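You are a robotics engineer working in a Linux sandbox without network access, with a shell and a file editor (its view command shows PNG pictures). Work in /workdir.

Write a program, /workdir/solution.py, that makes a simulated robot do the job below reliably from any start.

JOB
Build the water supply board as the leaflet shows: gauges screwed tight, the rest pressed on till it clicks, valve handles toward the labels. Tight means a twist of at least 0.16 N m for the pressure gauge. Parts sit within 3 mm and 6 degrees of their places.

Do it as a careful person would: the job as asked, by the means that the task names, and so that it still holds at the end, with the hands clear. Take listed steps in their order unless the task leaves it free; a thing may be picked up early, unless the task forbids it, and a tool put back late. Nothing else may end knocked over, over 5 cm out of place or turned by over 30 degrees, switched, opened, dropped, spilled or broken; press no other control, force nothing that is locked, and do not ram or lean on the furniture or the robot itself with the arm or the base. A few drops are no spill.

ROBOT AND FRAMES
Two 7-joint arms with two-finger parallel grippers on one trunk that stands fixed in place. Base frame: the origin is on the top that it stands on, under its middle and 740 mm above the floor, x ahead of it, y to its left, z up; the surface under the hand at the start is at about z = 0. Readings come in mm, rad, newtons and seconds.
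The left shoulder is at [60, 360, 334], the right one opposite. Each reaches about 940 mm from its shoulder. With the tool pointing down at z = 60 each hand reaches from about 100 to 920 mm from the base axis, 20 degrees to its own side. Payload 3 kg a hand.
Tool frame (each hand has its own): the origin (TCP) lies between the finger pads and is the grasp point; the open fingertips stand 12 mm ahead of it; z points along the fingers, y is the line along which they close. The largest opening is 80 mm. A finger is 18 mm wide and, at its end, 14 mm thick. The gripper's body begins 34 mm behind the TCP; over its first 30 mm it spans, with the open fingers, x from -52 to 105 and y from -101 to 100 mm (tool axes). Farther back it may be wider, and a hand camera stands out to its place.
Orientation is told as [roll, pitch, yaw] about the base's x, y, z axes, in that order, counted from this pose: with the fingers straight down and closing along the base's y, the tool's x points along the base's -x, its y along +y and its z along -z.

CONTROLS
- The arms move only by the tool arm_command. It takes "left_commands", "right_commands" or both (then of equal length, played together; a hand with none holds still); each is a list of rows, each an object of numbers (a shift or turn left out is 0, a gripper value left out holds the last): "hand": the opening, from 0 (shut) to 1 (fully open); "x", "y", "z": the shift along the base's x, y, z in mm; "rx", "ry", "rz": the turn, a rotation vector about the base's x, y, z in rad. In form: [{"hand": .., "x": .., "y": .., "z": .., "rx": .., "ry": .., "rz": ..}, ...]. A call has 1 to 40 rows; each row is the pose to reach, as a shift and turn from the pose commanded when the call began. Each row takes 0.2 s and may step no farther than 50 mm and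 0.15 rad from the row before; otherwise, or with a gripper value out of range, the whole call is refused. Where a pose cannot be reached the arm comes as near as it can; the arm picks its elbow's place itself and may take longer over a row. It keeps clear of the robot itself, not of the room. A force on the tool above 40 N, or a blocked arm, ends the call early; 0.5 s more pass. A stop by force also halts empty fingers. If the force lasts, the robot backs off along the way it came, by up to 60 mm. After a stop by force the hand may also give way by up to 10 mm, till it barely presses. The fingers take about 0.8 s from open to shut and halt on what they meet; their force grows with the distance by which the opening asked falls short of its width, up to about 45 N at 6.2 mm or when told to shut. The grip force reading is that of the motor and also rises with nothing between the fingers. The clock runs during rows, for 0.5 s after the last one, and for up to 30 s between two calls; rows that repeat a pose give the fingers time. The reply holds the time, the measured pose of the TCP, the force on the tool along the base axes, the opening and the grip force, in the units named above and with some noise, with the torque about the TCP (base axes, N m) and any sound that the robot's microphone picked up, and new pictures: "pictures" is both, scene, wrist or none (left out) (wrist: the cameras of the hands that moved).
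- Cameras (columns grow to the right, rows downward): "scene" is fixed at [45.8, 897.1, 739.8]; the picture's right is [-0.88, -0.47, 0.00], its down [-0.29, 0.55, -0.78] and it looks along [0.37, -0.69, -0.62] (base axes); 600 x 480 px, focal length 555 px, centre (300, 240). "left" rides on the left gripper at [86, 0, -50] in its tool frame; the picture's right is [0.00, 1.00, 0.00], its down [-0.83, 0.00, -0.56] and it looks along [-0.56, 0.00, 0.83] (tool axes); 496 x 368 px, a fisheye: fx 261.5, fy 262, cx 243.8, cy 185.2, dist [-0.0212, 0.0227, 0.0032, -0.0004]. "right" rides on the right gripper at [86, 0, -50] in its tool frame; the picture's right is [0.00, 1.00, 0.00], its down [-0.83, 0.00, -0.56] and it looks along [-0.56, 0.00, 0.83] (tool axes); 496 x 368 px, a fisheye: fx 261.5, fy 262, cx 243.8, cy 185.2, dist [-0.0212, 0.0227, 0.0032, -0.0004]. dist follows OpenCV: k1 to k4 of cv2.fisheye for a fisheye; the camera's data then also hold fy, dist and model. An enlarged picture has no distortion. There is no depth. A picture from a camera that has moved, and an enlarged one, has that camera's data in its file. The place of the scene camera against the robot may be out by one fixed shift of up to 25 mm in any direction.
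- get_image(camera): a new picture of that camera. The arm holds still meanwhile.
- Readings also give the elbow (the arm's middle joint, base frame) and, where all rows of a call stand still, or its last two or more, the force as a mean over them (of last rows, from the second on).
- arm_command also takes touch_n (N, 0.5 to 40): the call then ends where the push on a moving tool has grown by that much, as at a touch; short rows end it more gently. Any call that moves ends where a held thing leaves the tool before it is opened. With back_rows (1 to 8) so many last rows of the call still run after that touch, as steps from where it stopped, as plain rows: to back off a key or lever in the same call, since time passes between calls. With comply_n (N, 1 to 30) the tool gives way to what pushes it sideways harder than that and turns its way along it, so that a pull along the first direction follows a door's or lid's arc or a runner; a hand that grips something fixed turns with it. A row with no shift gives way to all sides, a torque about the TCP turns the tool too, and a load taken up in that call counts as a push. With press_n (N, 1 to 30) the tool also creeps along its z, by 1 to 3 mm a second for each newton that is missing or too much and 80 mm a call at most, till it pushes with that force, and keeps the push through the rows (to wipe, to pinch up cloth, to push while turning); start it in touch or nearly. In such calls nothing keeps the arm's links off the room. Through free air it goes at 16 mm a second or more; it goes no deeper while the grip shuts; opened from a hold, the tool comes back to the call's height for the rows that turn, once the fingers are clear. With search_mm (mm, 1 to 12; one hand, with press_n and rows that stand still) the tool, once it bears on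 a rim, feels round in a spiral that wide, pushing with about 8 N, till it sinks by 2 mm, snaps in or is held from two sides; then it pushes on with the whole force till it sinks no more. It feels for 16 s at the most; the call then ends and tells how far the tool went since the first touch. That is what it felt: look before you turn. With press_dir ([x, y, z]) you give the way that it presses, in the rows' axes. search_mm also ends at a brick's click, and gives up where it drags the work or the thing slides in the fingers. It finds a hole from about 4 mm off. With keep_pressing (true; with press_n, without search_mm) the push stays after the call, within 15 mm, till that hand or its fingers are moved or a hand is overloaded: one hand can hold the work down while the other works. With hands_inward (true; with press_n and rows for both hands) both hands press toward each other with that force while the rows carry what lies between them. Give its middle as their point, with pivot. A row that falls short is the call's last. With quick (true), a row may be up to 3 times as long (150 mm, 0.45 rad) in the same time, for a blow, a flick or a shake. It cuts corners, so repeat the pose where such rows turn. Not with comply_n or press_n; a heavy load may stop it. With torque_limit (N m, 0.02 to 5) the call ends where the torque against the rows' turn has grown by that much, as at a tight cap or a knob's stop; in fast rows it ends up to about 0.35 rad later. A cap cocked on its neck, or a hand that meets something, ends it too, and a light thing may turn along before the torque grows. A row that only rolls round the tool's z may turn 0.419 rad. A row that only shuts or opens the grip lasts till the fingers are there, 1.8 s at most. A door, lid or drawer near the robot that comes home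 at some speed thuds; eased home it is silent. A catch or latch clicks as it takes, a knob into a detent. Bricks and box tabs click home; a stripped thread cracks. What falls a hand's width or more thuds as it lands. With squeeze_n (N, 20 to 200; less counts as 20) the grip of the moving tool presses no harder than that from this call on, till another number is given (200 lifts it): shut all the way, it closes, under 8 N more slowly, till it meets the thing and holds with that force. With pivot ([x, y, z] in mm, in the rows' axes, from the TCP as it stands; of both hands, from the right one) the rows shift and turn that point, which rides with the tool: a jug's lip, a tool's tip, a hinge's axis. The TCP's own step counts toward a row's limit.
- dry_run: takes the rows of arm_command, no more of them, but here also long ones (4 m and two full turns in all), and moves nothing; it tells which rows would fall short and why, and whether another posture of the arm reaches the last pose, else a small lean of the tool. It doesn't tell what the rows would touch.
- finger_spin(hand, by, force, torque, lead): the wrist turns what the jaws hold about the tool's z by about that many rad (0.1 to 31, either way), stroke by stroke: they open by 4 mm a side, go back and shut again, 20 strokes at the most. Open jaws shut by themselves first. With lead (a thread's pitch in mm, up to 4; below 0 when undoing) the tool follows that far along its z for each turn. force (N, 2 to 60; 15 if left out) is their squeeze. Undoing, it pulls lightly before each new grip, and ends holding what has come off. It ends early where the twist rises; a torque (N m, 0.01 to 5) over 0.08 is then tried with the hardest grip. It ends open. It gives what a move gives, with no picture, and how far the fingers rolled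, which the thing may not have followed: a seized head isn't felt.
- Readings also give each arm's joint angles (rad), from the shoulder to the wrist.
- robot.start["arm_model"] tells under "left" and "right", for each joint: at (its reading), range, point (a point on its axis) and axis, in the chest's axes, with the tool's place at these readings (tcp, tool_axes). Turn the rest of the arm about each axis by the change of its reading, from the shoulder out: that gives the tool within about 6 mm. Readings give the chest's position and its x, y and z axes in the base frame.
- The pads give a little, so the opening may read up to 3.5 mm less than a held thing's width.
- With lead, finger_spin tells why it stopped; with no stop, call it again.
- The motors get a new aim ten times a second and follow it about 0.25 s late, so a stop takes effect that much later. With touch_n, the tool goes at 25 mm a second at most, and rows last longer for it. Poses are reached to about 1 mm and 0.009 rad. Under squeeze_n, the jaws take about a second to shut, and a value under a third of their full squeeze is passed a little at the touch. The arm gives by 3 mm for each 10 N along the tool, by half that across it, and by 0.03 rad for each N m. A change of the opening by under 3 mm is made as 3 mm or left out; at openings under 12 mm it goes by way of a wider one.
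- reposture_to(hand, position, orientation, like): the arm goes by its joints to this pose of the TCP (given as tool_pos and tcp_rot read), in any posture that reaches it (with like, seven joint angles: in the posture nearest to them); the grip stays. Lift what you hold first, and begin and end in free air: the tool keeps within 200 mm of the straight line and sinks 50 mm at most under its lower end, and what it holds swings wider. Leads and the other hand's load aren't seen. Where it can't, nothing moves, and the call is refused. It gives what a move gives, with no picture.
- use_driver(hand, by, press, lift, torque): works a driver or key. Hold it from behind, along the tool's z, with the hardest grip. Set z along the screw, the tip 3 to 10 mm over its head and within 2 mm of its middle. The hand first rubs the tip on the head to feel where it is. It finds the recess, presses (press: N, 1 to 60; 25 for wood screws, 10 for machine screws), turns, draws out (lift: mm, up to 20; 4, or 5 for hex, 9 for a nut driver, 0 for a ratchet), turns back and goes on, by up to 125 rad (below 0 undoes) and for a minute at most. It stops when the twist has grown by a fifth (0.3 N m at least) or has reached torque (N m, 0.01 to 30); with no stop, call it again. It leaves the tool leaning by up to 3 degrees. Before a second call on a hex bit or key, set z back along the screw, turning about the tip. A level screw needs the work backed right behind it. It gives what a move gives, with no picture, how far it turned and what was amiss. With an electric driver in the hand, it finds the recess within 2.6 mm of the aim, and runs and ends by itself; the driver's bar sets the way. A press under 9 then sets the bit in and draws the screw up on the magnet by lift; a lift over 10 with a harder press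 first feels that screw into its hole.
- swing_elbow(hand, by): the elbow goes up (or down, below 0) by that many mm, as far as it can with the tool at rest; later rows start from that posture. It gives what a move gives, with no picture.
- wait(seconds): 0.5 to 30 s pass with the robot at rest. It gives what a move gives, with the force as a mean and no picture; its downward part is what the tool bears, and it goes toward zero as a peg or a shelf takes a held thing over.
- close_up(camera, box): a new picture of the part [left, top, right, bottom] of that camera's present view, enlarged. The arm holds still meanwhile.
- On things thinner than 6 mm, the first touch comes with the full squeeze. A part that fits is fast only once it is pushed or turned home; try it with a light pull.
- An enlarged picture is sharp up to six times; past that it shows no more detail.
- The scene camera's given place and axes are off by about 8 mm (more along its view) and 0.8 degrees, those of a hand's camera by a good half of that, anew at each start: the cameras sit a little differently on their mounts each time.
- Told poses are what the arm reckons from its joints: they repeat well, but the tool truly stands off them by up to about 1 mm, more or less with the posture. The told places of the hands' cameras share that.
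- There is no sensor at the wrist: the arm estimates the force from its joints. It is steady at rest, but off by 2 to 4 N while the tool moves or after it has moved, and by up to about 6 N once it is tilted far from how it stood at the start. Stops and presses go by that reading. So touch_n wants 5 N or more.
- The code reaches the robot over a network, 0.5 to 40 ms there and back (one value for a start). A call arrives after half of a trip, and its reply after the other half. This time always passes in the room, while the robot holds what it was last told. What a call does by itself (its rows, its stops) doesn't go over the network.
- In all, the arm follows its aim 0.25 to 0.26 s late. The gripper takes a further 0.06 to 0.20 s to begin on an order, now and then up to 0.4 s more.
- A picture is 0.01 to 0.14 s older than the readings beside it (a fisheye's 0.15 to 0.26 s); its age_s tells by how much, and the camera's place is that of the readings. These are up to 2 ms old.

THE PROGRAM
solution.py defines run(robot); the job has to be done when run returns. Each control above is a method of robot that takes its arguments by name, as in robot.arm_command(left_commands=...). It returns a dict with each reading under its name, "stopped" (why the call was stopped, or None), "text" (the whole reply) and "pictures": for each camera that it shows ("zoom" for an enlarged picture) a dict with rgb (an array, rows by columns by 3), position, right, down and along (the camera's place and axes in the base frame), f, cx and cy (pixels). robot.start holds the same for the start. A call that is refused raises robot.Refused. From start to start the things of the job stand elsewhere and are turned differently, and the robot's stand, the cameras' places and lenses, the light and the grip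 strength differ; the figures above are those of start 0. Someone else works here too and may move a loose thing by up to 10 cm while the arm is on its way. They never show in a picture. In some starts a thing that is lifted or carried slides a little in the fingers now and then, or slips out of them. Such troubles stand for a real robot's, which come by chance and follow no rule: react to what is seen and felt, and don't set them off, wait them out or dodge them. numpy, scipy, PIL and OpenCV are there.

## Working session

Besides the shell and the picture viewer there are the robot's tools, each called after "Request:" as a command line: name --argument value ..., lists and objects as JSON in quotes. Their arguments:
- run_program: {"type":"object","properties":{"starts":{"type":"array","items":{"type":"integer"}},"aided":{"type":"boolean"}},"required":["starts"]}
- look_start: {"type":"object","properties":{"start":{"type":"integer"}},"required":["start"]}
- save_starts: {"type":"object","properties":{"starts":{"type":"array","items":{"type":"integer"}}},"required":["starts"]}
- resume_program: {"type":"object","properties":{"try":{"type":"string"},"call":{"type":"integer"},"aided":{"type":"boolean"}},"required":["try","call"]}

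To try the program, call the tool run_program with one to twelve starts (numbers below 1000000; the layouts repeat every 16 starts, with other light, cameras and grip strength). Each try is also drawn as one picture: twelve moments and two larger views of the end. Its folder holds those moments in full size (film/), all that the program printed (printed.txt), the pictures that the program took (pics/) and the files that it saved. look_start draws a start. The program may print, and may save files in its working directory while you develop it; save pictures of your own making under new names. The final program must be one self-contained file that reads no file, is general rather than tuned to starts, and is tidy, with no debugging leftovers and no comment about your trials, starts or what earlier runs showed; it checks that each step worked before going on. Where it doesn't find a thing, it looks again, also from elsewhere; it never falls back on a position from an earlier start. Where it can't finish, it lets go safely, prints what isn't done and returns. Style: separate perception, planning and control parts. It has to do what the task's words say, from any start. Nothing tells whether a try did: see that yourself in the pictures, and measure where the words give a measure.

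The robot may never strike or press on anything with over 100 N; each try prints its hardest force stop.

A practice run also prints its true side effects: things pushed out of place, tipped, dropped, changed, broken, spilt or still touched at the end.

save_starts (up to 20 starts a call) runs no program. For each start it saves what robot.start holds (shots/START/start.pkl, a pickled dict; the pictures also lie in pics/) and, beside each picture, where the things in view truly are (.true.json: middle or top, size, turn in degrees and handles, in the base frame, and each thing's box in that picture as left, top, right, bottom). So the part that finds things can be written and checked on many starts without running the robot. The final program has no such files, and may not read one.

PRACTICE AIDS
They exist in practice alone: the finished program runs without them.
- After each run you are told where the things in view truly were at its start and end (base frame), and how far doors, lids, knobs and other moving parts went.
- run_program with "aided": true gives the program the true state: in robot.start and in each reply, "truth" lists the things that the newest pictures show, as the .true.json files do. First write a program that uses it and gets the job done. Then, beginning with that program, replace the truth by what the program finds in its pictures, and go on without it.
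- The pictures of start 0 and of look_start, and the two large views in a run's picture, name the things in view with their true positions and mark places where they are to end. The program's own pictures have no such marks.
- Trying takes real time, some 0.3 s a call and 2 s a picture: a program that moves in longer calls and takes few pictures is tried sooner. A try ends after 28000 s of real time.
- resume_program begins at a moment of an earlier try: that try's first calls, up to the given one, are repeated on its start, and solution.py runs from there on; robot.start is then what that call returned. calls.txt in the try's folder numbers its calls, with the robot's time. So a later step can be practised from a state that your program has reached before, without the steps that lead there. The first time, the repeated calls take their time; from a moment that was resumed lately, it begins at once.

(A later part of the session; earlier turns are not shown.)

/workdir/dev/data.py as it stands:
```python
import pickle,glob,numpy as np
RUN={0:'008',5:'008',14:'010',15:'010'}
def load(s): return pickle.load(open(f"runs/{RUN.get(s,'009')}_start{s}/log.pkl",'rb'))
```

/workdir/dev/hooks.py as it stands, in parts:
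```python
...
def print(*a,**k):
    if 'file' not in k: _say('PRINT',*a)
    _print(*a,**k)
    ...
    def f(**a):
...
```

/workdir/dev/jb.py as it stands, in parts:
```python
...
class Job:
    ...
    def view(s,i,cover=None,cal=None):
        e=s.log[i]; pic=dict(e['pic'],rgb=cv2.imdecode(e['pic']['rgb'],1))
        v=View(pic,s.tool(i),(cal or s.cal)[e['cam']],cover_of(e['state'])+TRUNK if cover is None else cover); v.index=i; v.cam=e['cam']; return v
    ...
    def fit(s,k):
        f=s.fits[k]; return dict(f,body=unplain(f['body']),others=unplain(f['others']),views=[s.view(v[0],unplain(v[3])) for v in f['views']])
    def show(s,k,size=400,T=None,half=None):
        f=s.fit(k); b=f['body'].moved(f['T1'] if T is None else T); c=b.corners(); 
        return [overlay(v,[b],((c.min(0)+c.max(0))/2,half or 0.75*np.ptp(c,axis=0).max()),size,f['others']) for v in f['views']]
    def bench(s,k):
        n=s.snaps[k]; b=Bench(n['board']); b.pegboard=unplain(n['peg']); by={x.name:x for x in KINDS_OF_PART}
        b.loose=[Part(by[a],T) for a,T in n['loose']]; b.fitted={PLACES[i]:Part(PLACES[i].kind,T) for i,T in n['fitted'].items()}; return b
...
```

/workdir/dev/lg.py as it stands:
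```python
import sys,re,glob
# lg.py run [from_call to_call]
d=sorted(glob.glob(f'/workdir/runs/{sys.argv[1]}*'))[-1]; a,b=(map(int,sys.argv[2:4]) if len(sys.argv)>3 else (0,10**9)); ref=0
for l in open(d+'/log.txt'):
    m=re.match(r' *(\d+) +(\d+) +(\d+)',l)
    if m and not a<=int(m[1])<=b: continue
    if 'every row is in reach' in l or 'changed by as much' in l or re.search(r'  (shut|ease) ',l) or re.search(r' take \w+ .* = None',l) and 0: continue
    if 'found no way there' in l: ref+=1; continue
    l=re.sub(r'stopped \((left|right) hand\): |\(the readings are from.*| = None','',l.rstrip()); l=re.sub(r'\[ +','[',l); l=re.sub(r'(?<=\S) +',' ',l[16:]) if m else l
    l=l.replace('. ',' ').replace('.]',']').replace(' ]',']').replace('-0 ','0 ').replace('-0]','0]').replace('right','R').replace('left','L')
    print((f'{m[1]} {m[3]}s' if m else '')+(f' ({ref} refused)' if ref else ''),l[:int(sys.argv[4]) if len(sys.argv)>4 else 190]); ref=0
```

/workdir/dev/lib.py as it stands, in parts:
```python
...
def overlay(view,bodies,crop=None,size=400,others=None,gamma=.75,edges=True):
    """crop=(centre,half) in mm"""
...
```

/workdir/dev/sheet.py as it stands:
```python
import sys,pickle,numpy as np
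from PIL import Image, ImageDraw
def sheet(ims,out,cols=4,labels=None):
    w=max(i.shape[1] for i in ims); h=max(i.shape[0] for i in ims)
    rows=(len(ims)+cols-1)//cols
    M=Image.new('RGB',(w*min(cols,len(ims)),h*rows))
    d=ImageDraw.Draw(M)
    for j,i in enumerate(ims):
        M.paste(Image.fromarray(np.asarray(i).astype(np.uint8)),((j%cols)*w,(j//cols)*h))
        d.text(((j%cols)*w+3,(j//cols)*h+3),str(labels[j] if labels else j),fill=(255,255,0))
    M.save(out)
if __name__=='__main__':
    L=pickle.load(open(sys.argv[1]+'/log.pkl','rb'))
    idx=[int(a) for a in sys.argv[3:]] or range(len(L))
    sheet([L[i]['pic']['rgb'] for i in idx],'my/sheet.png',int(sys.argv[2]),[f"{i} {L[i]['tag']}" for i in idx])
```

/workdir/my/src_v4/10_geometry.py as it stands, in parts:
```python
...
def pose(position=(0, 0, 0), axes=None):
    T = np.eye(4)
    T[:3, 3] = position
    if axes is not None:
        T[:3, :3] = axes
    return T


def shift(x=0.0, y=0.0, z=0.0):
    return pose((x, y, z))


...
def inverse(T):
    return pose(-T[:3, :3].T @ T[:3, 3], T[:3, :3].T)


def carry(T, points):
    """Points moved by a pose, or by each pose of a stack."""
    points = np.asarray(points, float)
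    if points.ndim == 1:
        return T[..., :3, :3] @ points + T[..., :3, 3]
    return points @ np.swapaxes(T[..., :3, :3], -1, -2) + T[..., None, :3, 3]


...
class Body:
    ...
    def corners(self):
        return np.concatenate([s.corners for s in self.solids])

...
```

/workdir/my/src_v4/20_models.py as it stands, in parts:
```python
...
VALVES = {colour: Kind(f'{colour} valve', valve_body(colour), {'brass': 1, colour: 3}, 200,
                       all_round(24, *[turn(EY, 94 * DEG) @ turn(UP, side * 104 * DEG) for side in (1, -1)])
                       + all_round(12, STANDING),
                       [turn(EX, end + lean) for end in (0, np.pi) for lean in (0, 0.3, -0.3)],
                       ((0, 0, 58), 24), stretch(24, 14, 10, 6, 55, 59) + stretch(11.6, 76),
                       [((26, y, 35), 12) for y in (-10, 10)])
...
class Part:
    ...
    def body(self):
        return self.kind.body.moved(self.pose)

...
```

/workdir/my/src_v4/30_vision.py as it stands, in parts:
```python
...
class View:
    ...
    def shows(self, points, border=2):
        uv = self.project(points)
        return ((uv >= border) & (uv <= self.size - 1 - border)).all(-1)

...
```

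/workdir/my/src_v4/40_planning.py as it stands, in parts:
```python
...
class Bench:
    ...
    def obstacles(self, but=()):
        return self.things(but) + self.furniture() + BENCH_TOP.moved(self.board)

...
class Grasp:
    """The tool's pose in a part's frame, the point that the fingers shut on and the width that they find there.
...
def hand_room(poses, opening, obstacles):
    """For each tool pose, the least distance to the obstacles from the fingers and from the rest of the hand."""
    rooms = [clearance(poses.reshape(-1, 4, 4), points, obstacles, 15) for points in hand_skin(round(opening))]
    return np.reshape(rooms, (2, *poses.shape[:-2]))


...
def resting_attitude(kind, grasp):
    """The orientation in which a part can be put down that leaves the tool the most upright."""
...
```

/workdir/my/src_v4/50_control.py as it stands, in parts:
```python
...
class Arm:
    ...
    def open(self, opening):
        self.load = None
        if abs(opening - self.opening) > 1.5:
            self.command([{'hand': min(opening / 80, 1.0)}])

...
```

```bash
cd /workdir && cat src/30_vision.py
```

```text
# ======================================================================================================
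# Perception: pictures, colours and the fitting of models
# ======================================================================================================

@dataclass
class Calibration:
    """What is learnt about a camera: how it sits off its mount, and its colour cast."""
    offset: np.ndarray = field(default_factory=lambda: np.zeros(6))
    cast: np.ndarray = field(default_factory=lambda: np.zeros(3))


class View:
    """A hand camera's picture, with the tool's pose at the time, and the robot as it then stood in the way."""

    def __init__(self, picture, tool, calibration, cover=NOTHING):
        self.rgb = np.ascontiguousarray(picture['rgb'])
        self.tool, self.calibration, self.cover = tool, calibration, cover
        self.focal = np.array([picture['f'], picture.get('fy', picture['f'])], float)
        self.middle = np.array([picture['cx'], picture['cy']], float) - 0.5
        self.lens = picture.get('dist') if picture.get('model') == 'fisheye' else None
        self.size = np.array(self.rgb.shape[1::-1])
        self.level = np.log(np.median(self.rgb[::4, ::4, 1]) + 6.0)
        self.update()

    def update(self):
        self.frame = self.tool @ CAMERA_MOUNT @ nudge(self.calibration.offset)
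        self.eye = self.frame[:3, 3]

    def uncovered(self):
        view = copy.copy(self)
        view.cover = NOTHING
        return view

    def project(self, points):
        q = (points - self.eye) @ self.frame[:3, :3]
        if self.lens is None:
            return q[..., :2] / np.maximum(q[..., 2:], 1e-3) * self.focal + self.middle
        angle = np.minimum(np.arctan2(np.linalg.norm(q[..., :2], axis=-1), q[..., 2]), 1.6)
        radius = angle * np.polyval([*self.lens[::-1], 1], angle ** 2)
        return unit(q[..., :2]) * radius[..., None] * self.focal + self.middle

    def shows(self, points, border=2):
        uv = self.project(points)
        return ((uv >= border) & (uv <= self.size - 1 - border)).all(-1)

    def hides(self, points):
        return self.cover.blocks(self.eye, points)

    def grain(self, point):
        """The size of a pixel at that point."""
        return np.linalg.norm(point - self.eye) / self.focal[0]

    def sample(self, points, blur=0.0):
        """The colours at a two-dimensional array of points, blurred by so many pixels."""
        uv = self.project(points).astype(np.float32)
        rgb = cv2.GaussianBlur(self.rgb, (0, 0), blur) if blur > 0.5 else self.rgb
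        return cv2.remap(rgb, uv[..., 0], uv[..., 1], cv2.INTER_LINEAR, borderMode=cv2.BORDER_REPLICATE)

    def colours(self, points, blur=0.0):
        return classify(self.sample(points, blur), self.calibration.cast, self.level)


def classify(rgb, cast, level):
    """How much each pixel looks like each material, from 0 to 1."""
    logs = np.log(rgb + np.float32(6)) - cast.astype(np.float32)
    red, yellow = logs[..., 0] - logs[..., 1], logs[..., 1] - logs[..., 2]
    light = logs[..., 1] - np.float32(level)
    glare = ramp(rgb[..., 0].astype(np.float32), 235, 252)
    plain = ramp(np.hypot(red, yellow), 0.45, 0.2)
    brass = ramp(yellow - red + 0.15 * glare, 0.18, 0.42) * ramp(yellow + 0.3 * glare, 0.3, 0.5)
    return {'brass': brass,
            'bore': np.maximum(brass, ramp(light, -0.4, -1.0)),
            'copper': ramp(red, 0.3, 0.45) * ramp(yellow, 0.12, 0.3) * ramp(yellow - red, 0.35, 0.15),
            'red': ramp(red - 0.8 * yellow, 0.2, 0.5),
            'blue': ramp(-red - yellow, 0.25, 0.55),
            'wood': ramp(red + yellow, 0.15, 0.35) * ramp(red + yellow, 0.95, 0.7),
            'black': ramp(light, 0.0, -0.9) * plain,
            'white': ramp(light, -0.1, 0.5) * plain,
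            'paper': ramp(red + yellow, 0.42, 0.12)}


def outlines(body, eye, project):
    """The solids from far to near, boards first, each with the corners on its outline and their projections."""
    found = []
    depth = np.linalg.norm(body.centres - eye, axis=1) + [1e4 * (s.colour == 'wood') for s in body.solids]
    for k in np.argsort(-depth):
        solid = body.solids[k]
        flat = project(solid.corners)
        hull = cv2.convexHull(flat.astype(np.float32), returnPoints=False)[:, 0]
        found.append((solid, solid.corners[hull], flat[hull]))
    return found


def outline_points(body, others, view, spacing):
    """Points on the visible colour edges of a body: place, outward direction, colours inside and outside."""
    ahead = body.centres.mean(0) - view.eye
    axes = axes_from(ahead, view.frame[:3, 0])

    def project(points):
        q = (points - view.eye) @ axes
        return q[:, :2] / np.maximum(q[:, 2:], 1.0) * np.linalg.norm(ahead)

    drawn = outlines(body + others, view.eye, project)
    own = {id(solid) for solid in body.solids}
    points, outward, owner = [], [], []
    for k, (solid, corners, flat) in enumerate(drawn):
        if id(solid) in own and solid.colour != 'grey':
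            run = np.cumsum(np.linalg.norm(np.roll(flat, -1, 0) - flat, axis=1))
            marks = np.arange(spacing / 2, run[-1], spacing)
            side = np.searchsorted(run, marks)
            part = (run[side] - marks) / np.diff(run, prepend=0)[side]
            start, end = corners[side], corners[(side + 1) % len(corners)]
            points.append(end + (start - end) * part[:, None])
            outward.append(unit(np.cross(end - start, points[-1] - view.eye)))
            owner += [k] * len(marks)
    points, outward, owner = np.concatenate(points), np.concatenate(outward), np.array(owner)
    probes = project(np.concatenate([points - 0.2 * outward, points + 0.7 * outward]))
    front = np.full(len(probes), -1)
    for k, (_, _, flat) in enumerate(drawn):
        sides = np.roll(flat, -1, 0) - flat
        normals = np.stack([sides[:, 1], -sides[:, 0]], 1)
        front[(probes @ normals.T <= (normals * flat).sum(1)).all(1)] = k
    inner, outer = front.reshape(2, -1)
    names = np.array([solid.colour for solid, _, _ in drawn] + [''])
    keep = (inner <= owner) & (outer < owner) & (names[outer] != names[owner]) & view.shows(points, 4)
    keep &= ~view.hides(points)
    return points[keep], outward[keep], names[owner[keep]], names[outer[keep]]


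@dataclass
class Edges:
    """Outline points of a model, and where a picture shows the matching edges."""
    view: View
    points: np.ndarray
    pixels: np.ndarray
    normals: np.ndarray
    strength: np.ndarray
    noise: float

    def misfit(self, motion):
        """How far each point lies from its edge once the model has made this motion."""
        return ((self.view.project(carry(motion, self.points)) - self.pixels) * self.normals).sum(1)


DARK_RIM = 0.35  # Brass darkens toward its outline, and so looks this much smaller than it is.


def find_edges(body, others, view, span, spacing):
    """Looks for the edge of each outline point within span of it."""
    grain = view.grain(body.centres.mean(0))
    points, outward, inside, outside = outline_points(body, others, view, max(spacing, 1.5 * grain))
    if len(points) < 6:
        return None
    step, width = max(0.5 * grain, span / 12), 4
    count = int(np.ceil(span / step)) + 1
    offsets = np.arange(0.5 - count - width, count + width) * step
    seen = view.colours(points[:, None] + outward[:, None] * offsets[:, None], max(0.6, 0.6 * step / grain))
    profile = np.zeros((len(points), len(offsets)), np.float32)
    for colour, likeness in seen.items():
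        profile[inside == colour] += likeness[inside == colour]
        profile[outside == colour] -= likeness[outside == colour]
    profile[np.isin(outside, list(seen))] /= 2
    kernel = np.array([[0.15, 0.25, 0.3, 0.3, -0.3, -0.3, -0.25, -0.15]], np.float32)
    drop = cv2.filter2D(profile, -1, kernel)[:, width:width + 2 * count + 1]
    places = np.arange(-count, count + 1) * step
    best = np.argmax((drop * (1 - 0.3 * (places / places[-1]) ** 2))[:, 1:-1], 1) + 1
    before, peak, after = (drop[np.arange(len(best)), best + k] for k in (-1, 0, 1))
    between = np.clip(0.5 * (after - before) / np.maximum(2 * peak - before - after, 1e-3), -1, 1)
    edge = points + outward * (places[best] + between * step + DARK_RIM * (inside == 'brass'))[:, None]
    along = np.cross(outward, unit(points - view.eye))
    pixels = view.project(edge)
    tangent, across = view.project(edge + along) - pixels, view.project(edge + outward) - pixels
    normals = np.stack([tangent[:, 1], -tangent[:, 0]], 1)
    normals /= (normals * across).sum(1, keepdims=True)
    return Edges(view, points, pixels, normals, np.clip(peak, 0, 1), np.hypot(0.3, 0.5 * grain))


def solve(misfit, weights, scale, start, spread, rounds=3):
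    """Robust Gauss-Newton steps from start; spread says how far each unknown is expected from zero."""
    x, deltas = start.copy(), np.diag(np.minimum(spread, 1.0) * 1e-3)
    slope = np.stack([(misfit(x + d) - misfit(x)) / d.sum() for d in deltas], 1)
    for _ in range(rounds):
        residual = misfit(x)
        w = weights / (1 + (residual / scale) ** 2)
        x -= np.linalg.solve(slope.T * w @ slope + np.diag(spread ** -2.0),
                             slope.T @ (w * residual) + x / spread ** 2)
    return x


def edge_weights(edges, span):
    """The weight of each edge, and the misfit at which it counts half."""
    weights = np.concatenate([ramp(e.strength, 0.1, 0.6) / e.noise ** 2 / 6 for e in edges])
    scale = np.concatenate([np.full(len(e.points), max(e.noise, span / 4)) for e in edges])
    return weights, scale


def agreement(edges, motion):
    """The share of the outline that the picture confirms."""
    close = ramp(np.abs(edges.misfit(motion)), 3 * edges.noise + 0.3, edges.noise + 0.3)
    return float(np.mean(close * ramp(edges.strength, 0.1, 0.4)))


def fit_pose(body, T, views, others, spread, spans=(6, 4, 2.5, 1.5), axes=None):
    """Fits a body to the edges in the views, starting at pose T.

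    spread is the leeway along and about the given axes (else the base's), about the body's middle.
    Several views may each be a little off, as the arms are. Returns the pose and how well the views agree.
    """
    pivot = pose(carry(T, body.centres.mean(0)), axes)
    local = inverse(pivot) @ T
    spacing = max(1.5, np.ptp(body.corners(), axis=0).max() / 60)
    spread = np.r_[spread, np.full(2 * len(views), 0.3 if len(views) > 1 else 0.001)]

    def placed(x, k):
        return pose(views[k].frame[:3, :2] @ x[6 + 2 * k:8 + 2 * k]) @ pivot @ nudge(x) @ local

    x, score = np.zeros(len(spread)), 0.0
    for span in spans:
        found = {k: find_edges(body.moved(placed(x, k)), others, view, span, spacing) for k, view in enumerate(views)}
        edges = {k: e for k, e in found.items() if e}
        if not edges:
            break
        back = {k: inverse(placed(x, k)) for k in edges}
        x = solve(lambda y: np.concatenate([e.misfit(placed(y, k) @ back[k]) for k, e in edges.items()]),
                  *edge_weights(edges.values(), span), x, spread)
        score = np.average([agreement(e, placed(x, k) @ back[k]) for k, e in edges.items()],
                           weights=[len(e.points) for e in edges.values()])
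    return pivot @ nudge(x) @ local, score


class Plan:
    """A square of a level plane, as a grid on which pictures and models are compared."""

    def __init__(self, centre, half, step):
        self.centre, self.step, self.count = np.asarray(centre, float), step, int(np.ceil(half / step))
        ticks = np.arange(-self.count, self.count + 1) * step
        self.points = self.centre + np.stack([*np.meshgrid(ticks, ticks), np.zeros((len(ticks),) * 2)], -1)

    def cell(self, points, eye):
        """Where the rays from the eye through the points meet the grid, in cells from its middle."""
        rays = points - eye
        hits = eye[:2] + rays[..., :2] * (self.centre[2] - eye[2]) / np.minimum(rays[..., 2:], -1.0)
        return (hits - self.centre[:2]) / self.step

    def draw(self, body, eye, palette, count=None):
        """A picture of a body on the grid, with a channel for each colour of the palette."""
        count = self.count if count is None else count
        canvas = np.zeros((2 * count + 1, 2 * count + 1, len(palette)), np.uint8)
        for solid, _, flat in outlines(body, eye, lambda points: self.cell(points, eye)):
            paint = [1 if solid.colour == colour or colour == 'any' else 0 for colour in palette]
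            cv2.fillConvexPoly(canvas, np.round(np.clip(flat + count, -2000, 2000) * 16).astype(np.int32),
                               paint, shift=4)
        return canvas

    def colours(self, view):
        return view.colours(self.points, 0.4 * self.step / view.grain(self.centre))
```

```bash
cd /workdir && cat src/35_perception.py
```

```text
# ======================================================================================================
# Perception: finding the board and the parts
# ======================================================================================================

WOOD = np.array([0.19, 0.0, -0.26])
BARE_WOOD = np.stack(np.meshgrid(np.linspace(-30, -5, 12), np.linspace(-160, 160, 60), [BOARD_TOP]), -1)[:, :, 0]


def match(body, turns, plan, evidence, palette, heights=(0.0,)):
    """Tries a body in each orientation all over the plan.

    evidence holds, for each view, its eye and a picture on the plan that speaks for (above zero) or against
    each colour of the palette. heights are those tried for the body's lowest point.
    Returns (score, pose) for each orientation, best first; the score is an area.
    """
    corners = body.corners()
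    middle = (corners.min(0) + corners.max(0)) / 2
    count = int(1.35 * np.linalg.norm(corners - middle, axis=1).max() / plan.step) + 2
    padded = [cv2.copyMakeBorder(e, *[count] * 4, cv2.BORDER_CONSTANT) for _, e in evidence]
    lookups, found = {}, []
    for orientation in turns:
        rest = round((carry(orientation, middle)[2] - carry(orientation, corners)[:, 2].min()) / 2) * 2
        centred = orientation @ pose(-middle)
        placed = body.moved(pose(plan.centre) @ centred)
        maps = [cv2.matchTemplate(picture, plan.draw(placed, eye, palette, count).astype(np.float32), cv2.TM_CCORR)
                for (eye, _), picture in zip(evidence, padded)]
        best = (-np.inf, None)
        for height in heights:
            z = rest + height
            if z not in lookups:
                places = plan.points * (1, 1, 0) + z * UP
                lookups[z] = places, [(plan.cell(places, eye) + plan.count).astype(np.float32) for eye, _ in evidence]
            places, cells = lookups[z]
            total = sum(cv2.remap(m, c, None, cv2.INTER_LINEAR) for m, c in zip(maps, cells))
            _, score, _, (column, row) = cv2.minMaxLoc(total)
            score *= plan.step ** 2 / len(maps) * (1 - 0.001 * height)
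            if score > best[0]:
                best = (score, pose(places[row, column]) @ centred)
        found.append(best)
    return sorted(found, key=lambda entry: -entry[0])


def find_board(view):
    """The rough pose of the board from its wood and its coloured labels, or None."""
    plan = Plan((330, 0, BOARD_TOP), 420, 4)
    seen, palette = plan.colours(view), ('wood', 'red', 'blue')
    evidence = np.stack([seen['wood'] - 0.5, 6 * seen['red'], 6 * seen['blue'] + seen['paper']], -1)
    evidence = (evidence * view.shows(plan.points)[..., None]).astype(np.float32)
    turns = [turn(UP, yaw) for yaw in np.arange(-60, 61, 2) * DEG]
    score, T = match(BOARD_BASE + BOARD_LABELS, turns, plan, [(view.eye, evidence)], palette)[0]
    return shift(z=-T[2, 3]) @ T if score > 20000 else None


def calibrate(board, views):
    """Finds the board's pose and each camera's true pose and colour cast from views of the labels.

    The finger pads, which must be open in the views, tie each camera to its hand.

    Returns the pose and how well each view agrees with it.
    """
    cameras = list({id(view.calibration): view.calibration for view in views}.values())
    for camera in cameras:
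        wood = [np.log(view.sample(carry(board, BARE_WOOD), 1.0) + 6.0).reshape(-1, 3)
                for view in views if view.calibration is camera]
        logs = np.concatenate(wood)
        camera.cast = np.median(logs - logs[:, 1:2], axis=0) - WOOD

    def placed(x):
        for camera, offset in zip(cameras, x[4:].reshape(-1, 6)):
            camera.offset = offset.copy()
        for view in views + bare:
            view.update()
        return board @ pose(x[:3]) @ turn(UP, x[3])

    def misfit(x):
        motion = placed(x) @ back
        return np.concatenate([e.misfit(motion) for e in labels] + [e.misfit(np.eye(4)) for e in pads])

    bare = [view.uncovered() for view in views]
    spread = np.array([20, 20, 0.3, 0.1] + [5, 5, 10, 0.01, 0.01, 0.01] * len(cameras))
    x = np.r_[np.zeros(4), np.concatenate([camera.offset for camera in cameras])]
    for span in (16, 13, 9, 6, 4, 3, 2, 1.5, 1.5):
        back = inverse(placed(x))
        found = [find_edges(BOARD_LABELS.moved(placed(x)), BOARD_BASE.moved(placed(x)), view, span, 4)
                 for view in views]
        labels = [e for e in found if e]
        pads = [find_edges(OPEN_PADS.moved(view.tool), NOTHING, view, min(span, 3), 1.5) for view in bare if span < 5]
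        pads = [e for e in pads if e]
        x = solve(misfit, *edge_weights(labels + pads, span), x, spread)
    board = placed(x)
    return board, [agreement(e, board @ back) if e else 0.0 for e in found]


PART_COLOURS = ('brass', 'bore', 'copper', 'red', 'blue', 'black', 'white', 'wood')
DOUBT = 0.4


class Patch:
    """What some views show of a square of the bench, less what the known things account for."""

    def __init__(self, centre, half, step, views, known):
        self.plan, self.eyes = Plan(centre, half, step), [view.eye for view in views]
        self.evidence = []
        for view in views:
            open_to_view = view.shows(self.plan.points)
            if open_to_view.any():
                open_to_view[open_to_view] = ~view.hides(self.plan.points[open_to_view])
            self.evidence.append({colour: (likeness - np.float32(DOUBT)) * open_to_view
                                  for colour, likeness in self.plan.colours(view).items() if colour in PART_COLOURS})
        self.discount(known)

    def merge(self):
        """Lays the views together, as if all were seen from straight above."""
        stacks = {colour: np.array([evidence[colour] for evidence in self.evidence]) for colour in PART_COLOURS}
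        self.evidence = [{colour: (stack.sum(0) / (stack != 0).sum(0).clip(1, None)).astype(np.float32)
                          for colour, stack in stacks.items()}]
        self.eyes = [self.plan.centre + 1e5 * UP]
        return self

    def masks(self, body):
        for eye, evidence in zip(self.eyes, self.evidence):
            yield cv2.dilate(self.plan.draw(body, eye, ('any',)), np.ones((3, 3), np.uint8)) > 0, evidence

    def discount(self, body):
        near = body.near(self.plan.centre, 1.5 * self.plan.count * self.plan.step + 40)
        for mask, evidence in self.masks(Body(s for s in near.solids if s.colour != 'wood')):
            for picture in evidence.values():
                picture[mask] = 0

    def forget(self, body, colours):
        for mask, evidence in self.masks(body):
            for colour in colours:
                evidence[colour][mask] = -DOUBT

    def amount(self, colour):
        """The largest area of a colour that any view shows."""
        return max((evidence[colour] > 0).sum() for evidence in self.evidence) * self.plan.step ** 2

    def search(self, kind, turns):
        """The best score and pose for a kind of part in each of these orientations, best first."""
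        pictures = [(eye, np.stack([evidence[c] * weight for c, weight in kind.colours.items()], -1))
                    for eye, evidence in zip(self.eyes, self.evidence)]
        return match(kind.body, turns, self.plan, pictures, tuple(kind.colours), (0, 5, 10, 16))

    def confirms(self, part):
        """Whether a part's colours show where they should: one of them plainly, and all but white, which may lie
        in the shade, a little."""
        palette = tuple(part.kind.colours)
        counts, sums = np.full(len(palette), 1e-3), np.zeros(len(palette))
        for eye, evidence in zip(self.eyes, self.evidence):
            pictures = np.stack([evidence[colour] for colour in palette], -1)
            masks = self.plan.draw(part.body, eye, palette) * (pictures != 0)
            counts += masks.sum((0, 1))
            sums += (masks * (pictures + DOUBT)).sum((0, 1))
        shares = {colour: total / count for colour, total, count in zip(palette, sums, counts)
                  if count * self.plan.step ** 2 > 100 * len(self.eyes)}
        return (max(shares.get('brass', 0), shares.get('white', 0)) > 0.5
                and all(share > 0.22 for colour, share in shares.items() if colour not in ('white', 'copper')))


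def settle(part, known):
    """Sets a part down on the bench or the wood under it; one that is round is turned to have its x on top."""
    corners = part.body.corners()
    gaps = corners[:, 2].copy()
    for solid in known.solids:
        if solid.colour == 'wood':
            over = (np.abs(carry(inverse(solid.frame), corners)) < solid.half - 3)[:, :2].all(1)
            gaps[over] = np.minimum(gaps, corners[:, 2] - solid.corners[:, 2].max())[over]
    if abs(gaps.min()) < 7:
        part.pose = shift(z=-gaps.min()) @ part.pose
    if part.kind.is_round:
        part.pose = part.pose @ turn(UP, heading(part.pose[2]))
    return part


def refine(part, views, known):
    """Finds how a part rests near where it is thought to be. Returns None if the views don't bear it out."""
    kind = part.kind
    patch = Patch(part.centre, 1.2 * kind.radius + 10, max(1.2, kind.radius / 60), views, known)
    near = known.near(part.centre, kind.radius + 30)
    ranked = patch.search(kind, [pose(axes=part.pose[:3, :3]) @ lean for lean in kind.leans] or kind.rests)
    if ranked[0][0] <= 0:
        return None
    fits = [fit_pose(kind.body, T, views, near, (6, 6, 3, 0.001, 0.001, 0.3))
            for score, T in ranked[:6] if score > 0.6 * ranked[0][0]]
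    score, T = ranked[0]
    for _ in range(6):
        better = patch.search(kind, [pose(axes=T[:3, :3]) @ turn(axis, side * 6 / kind.radius)
                                     for axis in np.eye(3)[:2 if kind.is_round else 3] for side in (1, -1)])[0]
        if better[0] < 1.01 * score:
            break
        score, T = better
    starts = [T, max(fits, key=lambda fit: fit[1])[0]]
    leaning = [fit_pose(kind.body, start, views, near, (6, 6, 4, 0.2, 0.2, 0.2)) for start in starts]
    doubt = 0.06 if kind in FITTINGS else 0.15
    part = Part(kind, *max(fits + [(T, agreed - doubt) for T, agreed in leaning], key=lambda fit: fit[1]))
    return settle(part, near) if part.certainty > 0.3 and patch.confirms(part) else None


def clear_views(body, views, count=3):
    """The few views that together show a body best."""
    points = body.centres
    merits = np.array([(view.shows(points) & ~view.hides(points)) * unit(view.eye - points)[:, 2] ** 3
                       / view.grain(points.mean(0)) for view in views])
    sights = unit(np.array([view.eye for view in views]) - points.mean(0))
    need, chosen = np.ones(len(points)), []
    while len(chosen) < count and (merits @ need).max() > 0:
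        best = np.argmax(merits @ need)
        need[merits[best] > 0] /= 3
        merits[sights @ sights[best] > np.cos(12 * DEG)] /= 10
        merits[best] = 0
        chosen.append(views[best])
    return chosen


def find_parts(patch, views, known, kinds):
    """The parts of these kinds that a patch shows."""
    found = []
    for kind in kinds:
        last = np.inf
        for _ in range(6):
            if any(patch.amount(colour) < 50 for colour in kind.colours if colour in ROW_X):
                break
            score, T = patch.search(kind, kind.rests)[0]
            if score < kind.least_score or np.isclose(score, last):
                break
            rough, last = Part(kind, T), score
            best = clear_views(rough.body, views, 5 if kind in HEADERS.values() else 3)
            part = refine(rough, best, known) if best else None
            if part:
                known += part.body
                found.append(part)
            elif kind is not STOP:
                patch.forget(rough.body, set(kind.colours) - {'brass'})
                continue
            patch.discount((part or rough).body)
    return found


def find_pegboard(patch, views, known):
    """The pose of the pegboard, from its wood, or None."""
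    seen = patch.evidence[0]
    evidence = (np.maximum(seen['wood'], seen['brass'] / 2) * (known.distance(patch.plan.points) > 3))[..., None]
    turns = [turn(UP, yaw) for yaw in np.arange(-90, 90, 4) * DEG]
    score, T = match(PEGBOARD_PLATE, turns, patch.plan, [(patch.eyes[0], evidence)], ('wood',))[0]
    if score < 8000:
        return None
    return fit_pose(PEGBOARD_PLATE, shift(z=-T[2, 3]) @ T, clear_views(PEGBOARD.moved(T), views, 5), known,
                    (10, 10, 0.01, 1e-4, 1e-4, 0.1), (10, 6, 4, 3))[0]


def fit_held(part, tool, views, others):
    """The pose of a held part, which lies centred between the pads, and how well the views agree."""
    closing = tool[:3, 1]
    axes = np.roll(axes_from(closing, part.pose[:3, 2] + 0.01 * tool[:3, 2]), -1, axis=1)
    spin = 0.001 if part.kind.is_round else 0.2
    fits = [fit_pose(part.kind.body, part.pose, views, others, (4, 1.5, 5, 0.002, swing, spin), spans, axes)
            for swing, spans in ((0.002, (7, 5, 3, 2, 1.2)), (0.2, (12, 8, 5, 3, 2, 1.2)))]
    return fits[1] if fits[1][1] > fits[0][1] + 0.05 else fits[0]


def find_seat(bench, place, view, held=NOTHING):
    """The pose of a place as one view shows it: by the header that it is on, or else by the board's labels."""
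    header = bench.fitted.get(HEADER_PLACES[place.row]) if place.kind in FITTINGS else None
    if header:
        marks, others = header.body.near(bench.seat(place)[:3, 3], 15), bench.things([header])
    else:
        marks = BOARD_LABELS.moved(bench.board)
        others = sum((part.body for part in bench.fitted.values()), BOARD_BASE.moved(bench.board))
    error, score = fit_pose(marks, np.eye(4), [view], others + held, (1.5, 1.5, 0.01, 1e-4, 1e-4, 0.003), (3, 2, 1.2))
    return (error if score > 0.25 else np.eye(4)) @ bench.seat(place)


class Tile:
    """A square of the bench and the enlarged pictures taken of it."""

    def __init__(self, centre, half, furniture):
        self.centre, self.half, self.views = centre, half, []
        points = Plan(centre, half - 10, (half - 10) / 2.999).points.reshape(-1, 3)
        self.points = points[furniture.distance(points) > 12]
        self.times_seen = np.zeros(len(self.points))

    def holds(self, point, border=0):
        return np.abs(point - self.centre)[:2].max() < self.half + border

    def unseen(self):
        return self.points[self.times_seen < 2]

    def is_seen(self):
        return len(self.unseen()) <= 2

    def gains_by(self, view):
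        """Whether an enlargement of this view would add much."""
        sight, points = view.eye - self.centre, self.unseen()
        if self.is_seen() or unit(sight)[2] < np.sin(52 * DEG) or not view.shows(self.centre, 70):
            return False
        return (all(angle_between(sight, other.eye - self.centre) > 22 * DEG for other in self.views)
                and np.mean(view.shows(points) & ~view.hides(points)) > 0.8)

    def add(self, view):
        self.views.append(view)
        self.times_seen += view.shows(self.points) & ~view.hides(self.points)

    def parts(self, views, known, kinds):
        """The parts of these kinds that lie in the square. The views, which may be others', serve to pose them."""
        patch = Patch(self.centre, self.half + 45, 2.5, self.views[:4], known)
        return [part for part in find_parts(patch, views, known, kinds) if self.holds(part.centre, 10)]
```

```bash
cd /workdir && python dev/lg.py 030_start0 735 800 230 | head -50; cat dev/lib.py | head -60
```

```text
736 1810s    set_on R red valve on stub 3 of the red header
737 1811s      check_grip R = ( True) UP w24+12 at[0.1 0 58] m9.7 err[1.3 -0.3 0.2] tilt 0/1 turn -90.0 #72 s0.89 d[0.1 0 0] r[0 0 0.2]
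737 1811s     sight_seat R red valve on stub 3 of the red header = [385.8 -77.3 72.8]t0 off[-0.5 -0.4 0] #73 s0.53 d[-0.5 -0.4 0] r[0 0 0]
740 1816s     feel R [385.7 -77.3 128.8]t0 = 2.57 at [386 -77.3 131.3] F[0.7 -2 -1.8] w23.0
741 1820s     [arm_command] heard: snap
741 1820s    press R 22 2 at [386.7 -76.8 130.1] F[-4.6 -6.6 17.3] w23.0
746 1825s    inspect R red valve on stub 3 of the red header = ([385.7 -76.7 72.8]t0 [385.8 -77 73]t0) err[-0.2 0.3 0.7] tilt 0/0 turn -90.0 #76 s0.95 d[0 -0.5 -9.7] r[0 0 0.7]
747 1826s   fit blue valve on stub 1 of the blue header
747 1826s    fetch blue valve on stub 1 of the blue header
747 1827s     examine <blue valve [198, 202, 16] t94> L
759 1844s     = <blue valve [198, 202, 15] t94> err[0.4 -0.3 0] tilt 94/94 c0.88
759 1844s     pick_up
766 1854s      [dry_run] R hand would fall short: row 5, 6 (row 5: the arm would meet the robot's body; short by 4.0 mm and 0.0 rad; no clear posture reaches the last pose from her
771 1859s      recheck R <blue valve [198, 202, 15] t94> err[0.9 -0.8 0] tilt 94/94 #77 s0.86 d[0.5 -0.5 0] r[0 0 0.1]
773 1861s       feel R [181 215.7 24]t24 = 0.67 at [180.7 215.8 23.4] F[0.2 0.5 -2.1] w43.0
774 1862s      take R <blue valve [199, 201, 15] t94> side w24+12 at[0 9.7 16.6] m0.3 SKEW at [177.5 216.1 24] F[-5.1 0.5 0.5] w28.0
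776 1866s     hand_over R
788 1883s      check_grip R L = ( False) side w28+12 at[1.1 9.4 17.2] m0.3 err[6 -5.5 4.2] tilt 36/41 #78 s0.17 d[-0.6 6.2 -0.3] r[0.1 2.4 3.1]
790 1886s       feel L [408 306.6 175.1]t36 = 26.87 at [416.6 320.7 196.3] F[2.5 0.9 2.6] w35.5
790 1886s      take L <blue valve [395, 300, 160] t36> UP w24+12 at[0 0 58] m9.0 !! the L hand touched something on its way to the blue valve
791 1888s   PRINT Setback: the L hand touched something on its way to the blue valve.
791 1888s   put_down R
795 1898s    check_grip R = ( True) side w28+12 at[-2 9.6 17.8] m0.3 err[8.3 -5.8 4.9] tilt 28/42 #79 s0.32 d[1.9 0.1 0.3] r[-0.5 -17.9 -22.7]
795 1902s   put_down R !! there was no room to put the blue valve down
795 1902s   PRINT Setback: there was no room to put the blue valve down.
795 1902s   put_down R
796 1905s    check_grip R = ( True) side w28+12 at[-1.4 8.2 18.3] m0.3 err[8.2 -7.5 5.3] tilt 27/42 #80 s0.35 d[-0.2 -1.7 0.4] r[0.1 -2.1 -3.5]
796 1910s   put_down R !! there was no room to put the blue valve down
796 1910s   PRINT Setback: there was no room to put the blue valve down.
796 1910s   put_down R
797 1914s    check_grip R = ( True) side w28+12 at[-1.1 7.7 18.6] m0.3 err[8 -8.1 5.3] tilt 26/42 #81 s0.34 d[-0.2 -0.6 0.1] r[0 -0.3 -0.5]
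797 1918s   put_down R !! there was no room to put the blue valve down
797 1918s   PRINT Setback: there was no room to put the blue valve down.
797 1918s   put_down R
798 1921s    check_grip R = ( True) side w28+12 at[-0.9 7.7 18.6] m0.3 err[8.1 -8.3 5.3] tilt 27/42 #82 s0.33 d[0 -0.2 0] r[0 0.2 0.5]
798 1927s   put_down R !! there was no room to put the blue valve down
798 1927s   PRINT Setback: there was no room to put the blue valve down.
798 1927s   put_down R
799 1931s    check_grip R = ( True) side w28+12 at[-0.5 7.2 18.8] m0.3 err[8 -9 5.5] tilt 26/42 #83 s0.35 d[-0.1 -0.7 0.2] r[0 -0.4 -0.7]
799 1935s   put_down R !! there was no room to put the blue valve down
799 1935s   PRINT Setback: there was no room to put the blue valve down.
799 1935s   put_down R
800 1939s    check_grip R = ( True) side w28+12 at[-0.6 6.8 19] m0.3 err[7.8 -9.2 5.5] tilt 26/42 #84 s0.35 d[-0.3 -0.2 0] r[0 -0.4 -0.6]
800 1943s   put_down R !! there was no room to put the blue valve down
800 1943s   PRINT Setback: there was no room to put the blue valve down.
800 1943s   put_down R
import glob,sys,pickle,time
sys.path.insert(0,'/workdir/dev')
for _f in sorted(glob.glob('/workdir/src/*.py')): exec(compile(open(_f).read(),_f,'exec'))
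from data import load
from sheet import sheet
np.set_printoptions(precision=2,suppress=True,linewidth=160)
def overlay(view,bodies,crop=None,size=400,others=None,gamma=.75,edges=True):
    """crop=(centre,half) in mm"""
    if crop is None: lo=np.zeros(2); k=size/view.size.max()
    else:
        r=crop[1]/view.grain(crop[0]); lo=view.project(np.array(crop[0],float))-r; k=size/(2*r)
    im=cv2.warpAffine(view.rgb,np.array([[k,0,-lo[0]*k],[0,k,-lo[1]*k]]),(size,size),flags=cv2.INTER_CUBIC)
    im=np.ascontiguousarray((255*(im/255.)**gamma).astype(np.uint8))
    for b in bodies:
        try: P=outline_points(b,others or NOTHING,view,max(.5,4*view.grain(b.centres.mean(0))/k))[0]
        except ValueError: continue
        for u,v in (view.project(P)-lo)*k: cv2.circle(im,(int(u*16),int(v*16)),12,(0,255,0),-1,shift=4)
    return im
KINDS={'hot ball valve':VALVES['red'],'cold ball valve':VALVES['blue'],'brass end stop':STOP,'pressure gauge':GAUGE,'hot water header':HEADERS['red'],'cold water header':HEADERS['blue']}
def cover_of(state):
    b=NOTHING
    for h in HANDS:
        q=np.array(state[h+'_joint angles']); T=pose(state[h+'_tool_pos'],Rotation.from_euler('xyz',state[h+'_tcp_rot']).as_matrix())@FINGERS_DOWN
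        b=b+arm_body(h,q)+hand_body(state[h+'_grip_width']).moved(T)
    return b
def tool_of(e):
    st,h=e['state'],e['cam']; return pose(st[h+'_tool_pos'],Rotation.from_euler('xyz',st[h+'_tcp_rot']).as_matrix())@FINGERS_DOWN
def tilt_of(T): return angle_between(T[:3,2],UP)/DEG
```

```bash
cd /workdir && export OMP_NUM_THREADS=1 OPENBLAS_NUM_THREADS=1; cat dev/sheet.py; cat > dev/v1.py <<'EOF'
# v1.py run fit... : overlays of fits
import sys; exec(open('/workdir/dev/jb.py').read())
J=Job(sys.argv[1]); ims=[]
for k in sys.argv[2:]: ims+=J.show(int(k),380)
rows=[np.hstack(ims[i:i+4]+[0*ims[0]]*(4-len(ims[i:i+4]))) for i in range(0,len(ims),4)]
cv2.imwrite('/workdir/my/o.png',np.vstack(rows)[...,::-1])
EOF
python dev/v1.py 030_start0 77 78 79
```

```text
import sys,pickle,numpy as np
from PIL import Image, ImageDraw
def sheet(ims,out,cols=4,labels=None):
    w=max(i.shape[1] for i in ims); h=max(i.shape[0] for i in ims)
    rows=(len(ims)+cols-1)//cols
    M=Image.new('RGB',(w*min(cols,len(ims)),h*rows))
    d=ImageDraw.Draw(M)
    for j,i in enumerate(ims):
        M.paste(Image.fromarray(np.asarray(i).astype(np.uint8)),((j%cols)*w,(j//cols)*h))
        d.text(((j%cols)*w+3,(j//cols)*h+3),str(labels[j] if labels else j),fill=(255,255,0))
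    M.save(out)
if __name__=='__main__':
    L=pickle.load(open(sys.argv[1]+'/log.pkl','rb'))
    idx=[int(a) for a in sys.argv[3:]] or range(len(L))
    sheet([L[i]['pic']['rgb'] for i in idx],'my/sheet.png',int(sys.argv[2]),[f"{i} {L[i]['tag']}" for i in idx])
```

View /workdir/my/o.png

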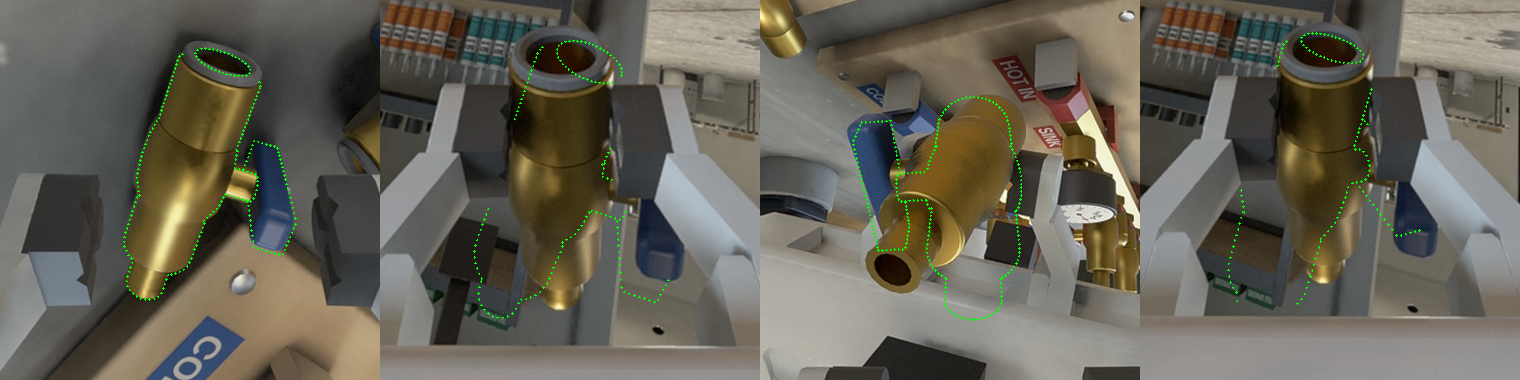

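```bash
cd /workdir && export OMP_NUM_THREADS=1 OPENBLAS_NUM_THREADS=1; cat > dev/t_q1.py <<'EOF'
exec(open('/workdir/dev/jb.py').read())
J=Job('030_start0'); f=J.fit(79); kind=VALVES['blue']; bench=J.bench(-1)
g=Grasp(inverse(f['T1'])@f['tool'],(0,0,14),28)
rest=resting_attitude(kind,g)@pose(-kind.middle); rest=shift(z=-carry(rest,kind.body.corners())[:,2].min())@rest
T=pose((300,-400,0))@rest@g.local; print(T.round(2)); print(hand_room(T,g.opening,bench.obstacles()))
EOF
python dev/t_q1.py; python dev/lg.py 030_start12 0 100000 200 | grep -n -i "gauge" | grep -v "survey\|^[0-9]*:[0-9]* [0-9]*s *= <.*<.*<" | head -40
```

```text
[[  -0.69    0.62    0.37  283.12]
 [   0.68    0.39    0.62 -383.14]
 [   0.24    0.68   -0.69   23.41]
 [   0.      0.      0.      1.  ]]
[ -4.48 -17.72]
4:176 703s   <red header [253, -173, 32] t0> <blue header [446, -315, 32] t0> <blue valve [463, 98, 21] t74> <gauge [82, 507, 22] t0> <red valve [360, 331, 26] t100> <end stop [340, 465, 21] t90> <red valve [488
116:484 1188s   fit gauge on the red header
117:484 1188s    fetch gauge on the red header
118:484 1189s     examine <gauge [312, 618, 22] t0> L
119:495 1202s     = <gauge [312, 618, 22] t0> err[1.1 -0.4 0.1] tilt 0/0 c0.83
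121:500 1206s      recheck L <gauge [312, 618, 22] t0> err[1.2 0.1 0.3] tilt 0/0 #44 s0.88 d[0.1 0.5 0.2] r[0 0 0.1]
123:503 1210s      take L <gauge [312, 618, 22] t0> UP w48+12 at[0 0 35] m21.8 at [311.6 618.1 35.4] F[-1.1 1.1 0.6] w46.8
124:508 1222s    set_on L gauge on the red header
126:509 1223s     sight_seat L gauge on the red header = [385.8 212.6 67.3]t0 off[0.2 -0.4 0] #46 s0.63 d[0.2 -0.4 0] r[0 0 0]
130:521 1243s    inspect L gauge on the red header = ([386.2 212.6 67.3]t0 [386.1 212.6 71.3]t0) err[0.2 -0.4 -3.6] tilt 0/0 #49 s0.89 d[-0.1 0 -6] r[0 0 0]
131:521 1243s    screw_in L gauge on the red header [386.1 212.6 71.3]t0
133:524 1247s     take L <gauge [386, 213, 93] t0> UP w48+12 at[0 0 35] m21.8 at [385.4 212.4 106] F[-0.4 0.7 -0.2] w46.8
138:530 1344s    inspect L gauge on the red header = ([385.2 213.1 67.3]t0 [385.7 212.9 67.1]t0) err[-0.8 0.1 0.4] tilt 0/0 #52 s0.84 d[0.5 -0.2 -10.1] r[0 0 0]
139:531 1345s   fit gauge on the blue header
140:531 1345s    fetch gauge on the blue header
141:531 1345s     examine <gauge [82, 507, 22] t0> L
142:540 1357s     = <gauge [83, 507, 22] t0> err[-0.4 -0.6 0.1] tilt 0/0 c0.73
144:540 1357s     make_room <gauge [83, 507, 22] t0>
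146:548 1367s       recheck L <gauge [83, 507, 22] t0> err[-0.7 -1 0.4] tilt 0/0 #53 s0.93 d[-0.3 -0.4 0.3] r[0 0 0.4]
148:551 1371s       take L <gauge [82, 507, 22] t0> side w48+12 at[-4.9 0 31.9] m7.7 at [85.7 511 32.3] F[-0.9 0.6 -0.3] w46.8
152:561 1397s     examine <gauge [409, -238, 21] t40> R
153:572 1411s     examine <gauge [409, -238, 21] t40> R !! the gauge is no longer where it was
154:572 1411s   PRINT Setback: the gauge is no longer where it was.
158:797 1747s   <gauge [409, -237, 19] t50> <red valve [359, 332, 26] t101> <red valve [488, 315, 15] t94> <blue valve [426, 452, 24] t94> <blue valve [650, 488, 15] t94> <blue valve [683, 606, 15] t94>
159:797 1747s   fit gauge on the blue header
160:797 1747s    fetch gauge on the blue header
161:797 1748s     examine <gauge [409, -237, 19] t50> R
162:805 1770s     examine <gauge [409, -237, 19] t50> R !! the gauge is no longer where it was
163:805 1770s   PRINT Setback: the gauge is no longer where it was.
167:981 2007s   <gauge [409, -236, 19] t50> <red valve [360, 331, 25] t100> <red valve [488, 315, 15] t94> <blue valve [427, 453, 24] t94> <blue valve [651, 488, 15] t94> <blue valve [682, 605, 15] t94>
168:981 2007s   fit gauge on the blue header
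169:981 2007s    fetch gauge on the blue header
170:981 2008s     examine <gauge [409, -236, 19] t50> R
171:990 2030s     examine <gauge [409, -236, 19] t50> R !! the gauge is no longer where it was
172:990 2030s   PRINT Setback: the gauge is no longer where it was.
176:1176 2251s   <gauge [408, -237, 19] t50> <red valve [359, 331, 26] t101> <red valve [488, 315, 15] t94> <blue valve [427, 453, 24] t94> <blue valve [651, 487, 15] t94> <blue valve [683, 605, 15] t94>
177:1176 2251s   fit gauge on the blue header
178:1176 2251s    fetch gauge on the blue header
179:1176 2252s     examine <gauge [408, -237, 19] t50> R
180:1185 2271s     examine <gauge [408, -237, 19] t50> R !! the gauge is no longer where it was
```

```bash
cd /workdir && export OMP_NUM_THREADS=1 OPENBLAS_NUM_THREADS=1; python dev/lg.py 030_start12 548 575 200; python dev/lg.py 030_start12 797 797 400 | head -3; cat > dev/v2.py <<'EOF'
# v2.py run from to [x,y,z half]: the pictures taken between two calls
import sys; exec(open('/workdir/dev/jb.py').read())
J=Job(sys.argv[1]); a,b=int(sys.argv[2]),int(sys.argv[3]); ims=[]
crop=(np.array(eval(sys.argv[4]),float),float(sys.argv[5])) if len(sys.argv)>4 else None
for i,e in enumerate(J.log):
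    if a<=e['n']<=b:
        v=J.view(i)
        if crop is not None and not v.shows(crop[0]): continue
        im=overlay(v,[],crop,380); cv2.putText(im,f"{i} n{e['n']} {e['cam'][0]}",(4,16),0,.5,(255,255,0)); ims.append(im)
        if crop is not None: print(i,[(t['name'],t['centre'],t['tilt']) for t in e['truth'] or [] if np.linalg.norm(t['centre']-crop[0])<crop[1]])
ims=ims[:12]
rows=[np.hstack(ims[i:i+4]+[0*ims[0]]*(4-len(ims[i:i+4]))) for i in range(0,len(ims),4)]
cv2.imwrite('/workdir/my/o.png',np.vstack(rows)[...,::-1])
EOF
python dev/v2.py 030_start12 561 806 409,-238,20 60
```

```text
548 1367s       recheck L <gauge [83, 507, 22] t0> err[-0.7 -1 0.4] tilt 0/0 #53 s0.93 d[-0.3 -0.4 0.3] r[0 0 0.4]
550 1370s        feel L [85.7 510.6 32.3]t45 = 0.44 at [85.7 511 32.3] F[-0.8 0.5 -0.5] w60.0
551 1371s       take L <gauge [82, 507, 22] t0> side w48+12 at[-4.9 0 31.9] m7.7 at [85.7 511 32.3] F[-0.9 0.6 -0.3] w46.8
552 1375s      put_down L
553 1376s       check_grip L = ( True) side w48+12 at[-4.5 -0.1 31.2] m7.7 err[0.7 -0.9 1.5] tilt 0/0 #54 s0.86 d[0.4 0.3 0.7] r[0 0 0]
559 1393s       feel L [408.8 -235.2 23.2]t5 = 7.54 at [408.7 -235.3 30.7] F[-1.9 -0.8 0.1] w46.8
561 1397s     examine <gauge [409, -238, 21] t40> R
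572 1411s     examine <gauge [409, -238, 21] t40> R !! the gauge is no longer where it was
572 1411s   PRINT Setback: the gauge is no longer where it was.
572 1411s   survey [408.7 -237.8 20.8]
797 1747s   <gauge [409, -237, 19] t50> <red valve [359, 332, 26] t101> <red valve [488, 315, 15] t94> <blue valve [426, 452, 24] t94> <blue valve [650, 488, 15] t94> <blue valve [683, 606, 15] t94>
797 1747s   fit gauge on the blue header
797 1747s    fetch gauge on the blue header
116 [('pressure gauge', [409.0, -238.0, 18.0], 50)]
117 [('pressure gauge', [409.0, -238.0, 18.0], 50)]
118 [('pressure gauge', [409.0, -238.0, 18.0], 50)]
121 [('pressure gauge', [409.0, -238.0, 18.0], 50)]
123 [('pressure gauge', [409.0, -238.0, 18.0], 50)]
125 [('pressure gauge', [409.0, -238.0, 18.0], 50)]
126 [('pressure gauge', [409.0, -238.0, 18.0], 50)]
127 [('pressure gauge', [409.0, -238.0, 18.0], 50)]
130 [('pressure gauge', [409.0, -238.0, 18.0], 50)]
131 [('pressure gauge', [409.0, -238.0, 18.0], 50)]
162 [('pressure gauge', [409.0, -238.0, 18.0], 50)]
167 [('pressure gauge', [409.0, -238.0, 18.0], 50)]
169 [('pressure gauge', [409.0, -238.0, 18.0], 50)]
174 [('pressure gauge', [409.0, -238.0, 18.0], 50)]
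176 [('pressure gauge', [409.0, -238.0, 18.0], 50)]
179 [('pressure gauge', [409.0, -238.0, 18.0], 50)]
185 [('pressure gauge', [409.0, -238.0, 18.0], 50)]
186 [('pressure gauge', [409.0, -238.0, 18.0], 50)]
193 [('pressure gauge', [409.0, -238.0, 18.0], 50)]
195 [('pressure gauge', [409.0, -238.0, 18.0], 50)]
199 [('pressure gauge', [409.0, -238.0, 18.0], 50)]
200 [('pressure gauge', [409.0, -238.0, 18.0], 50)]
```

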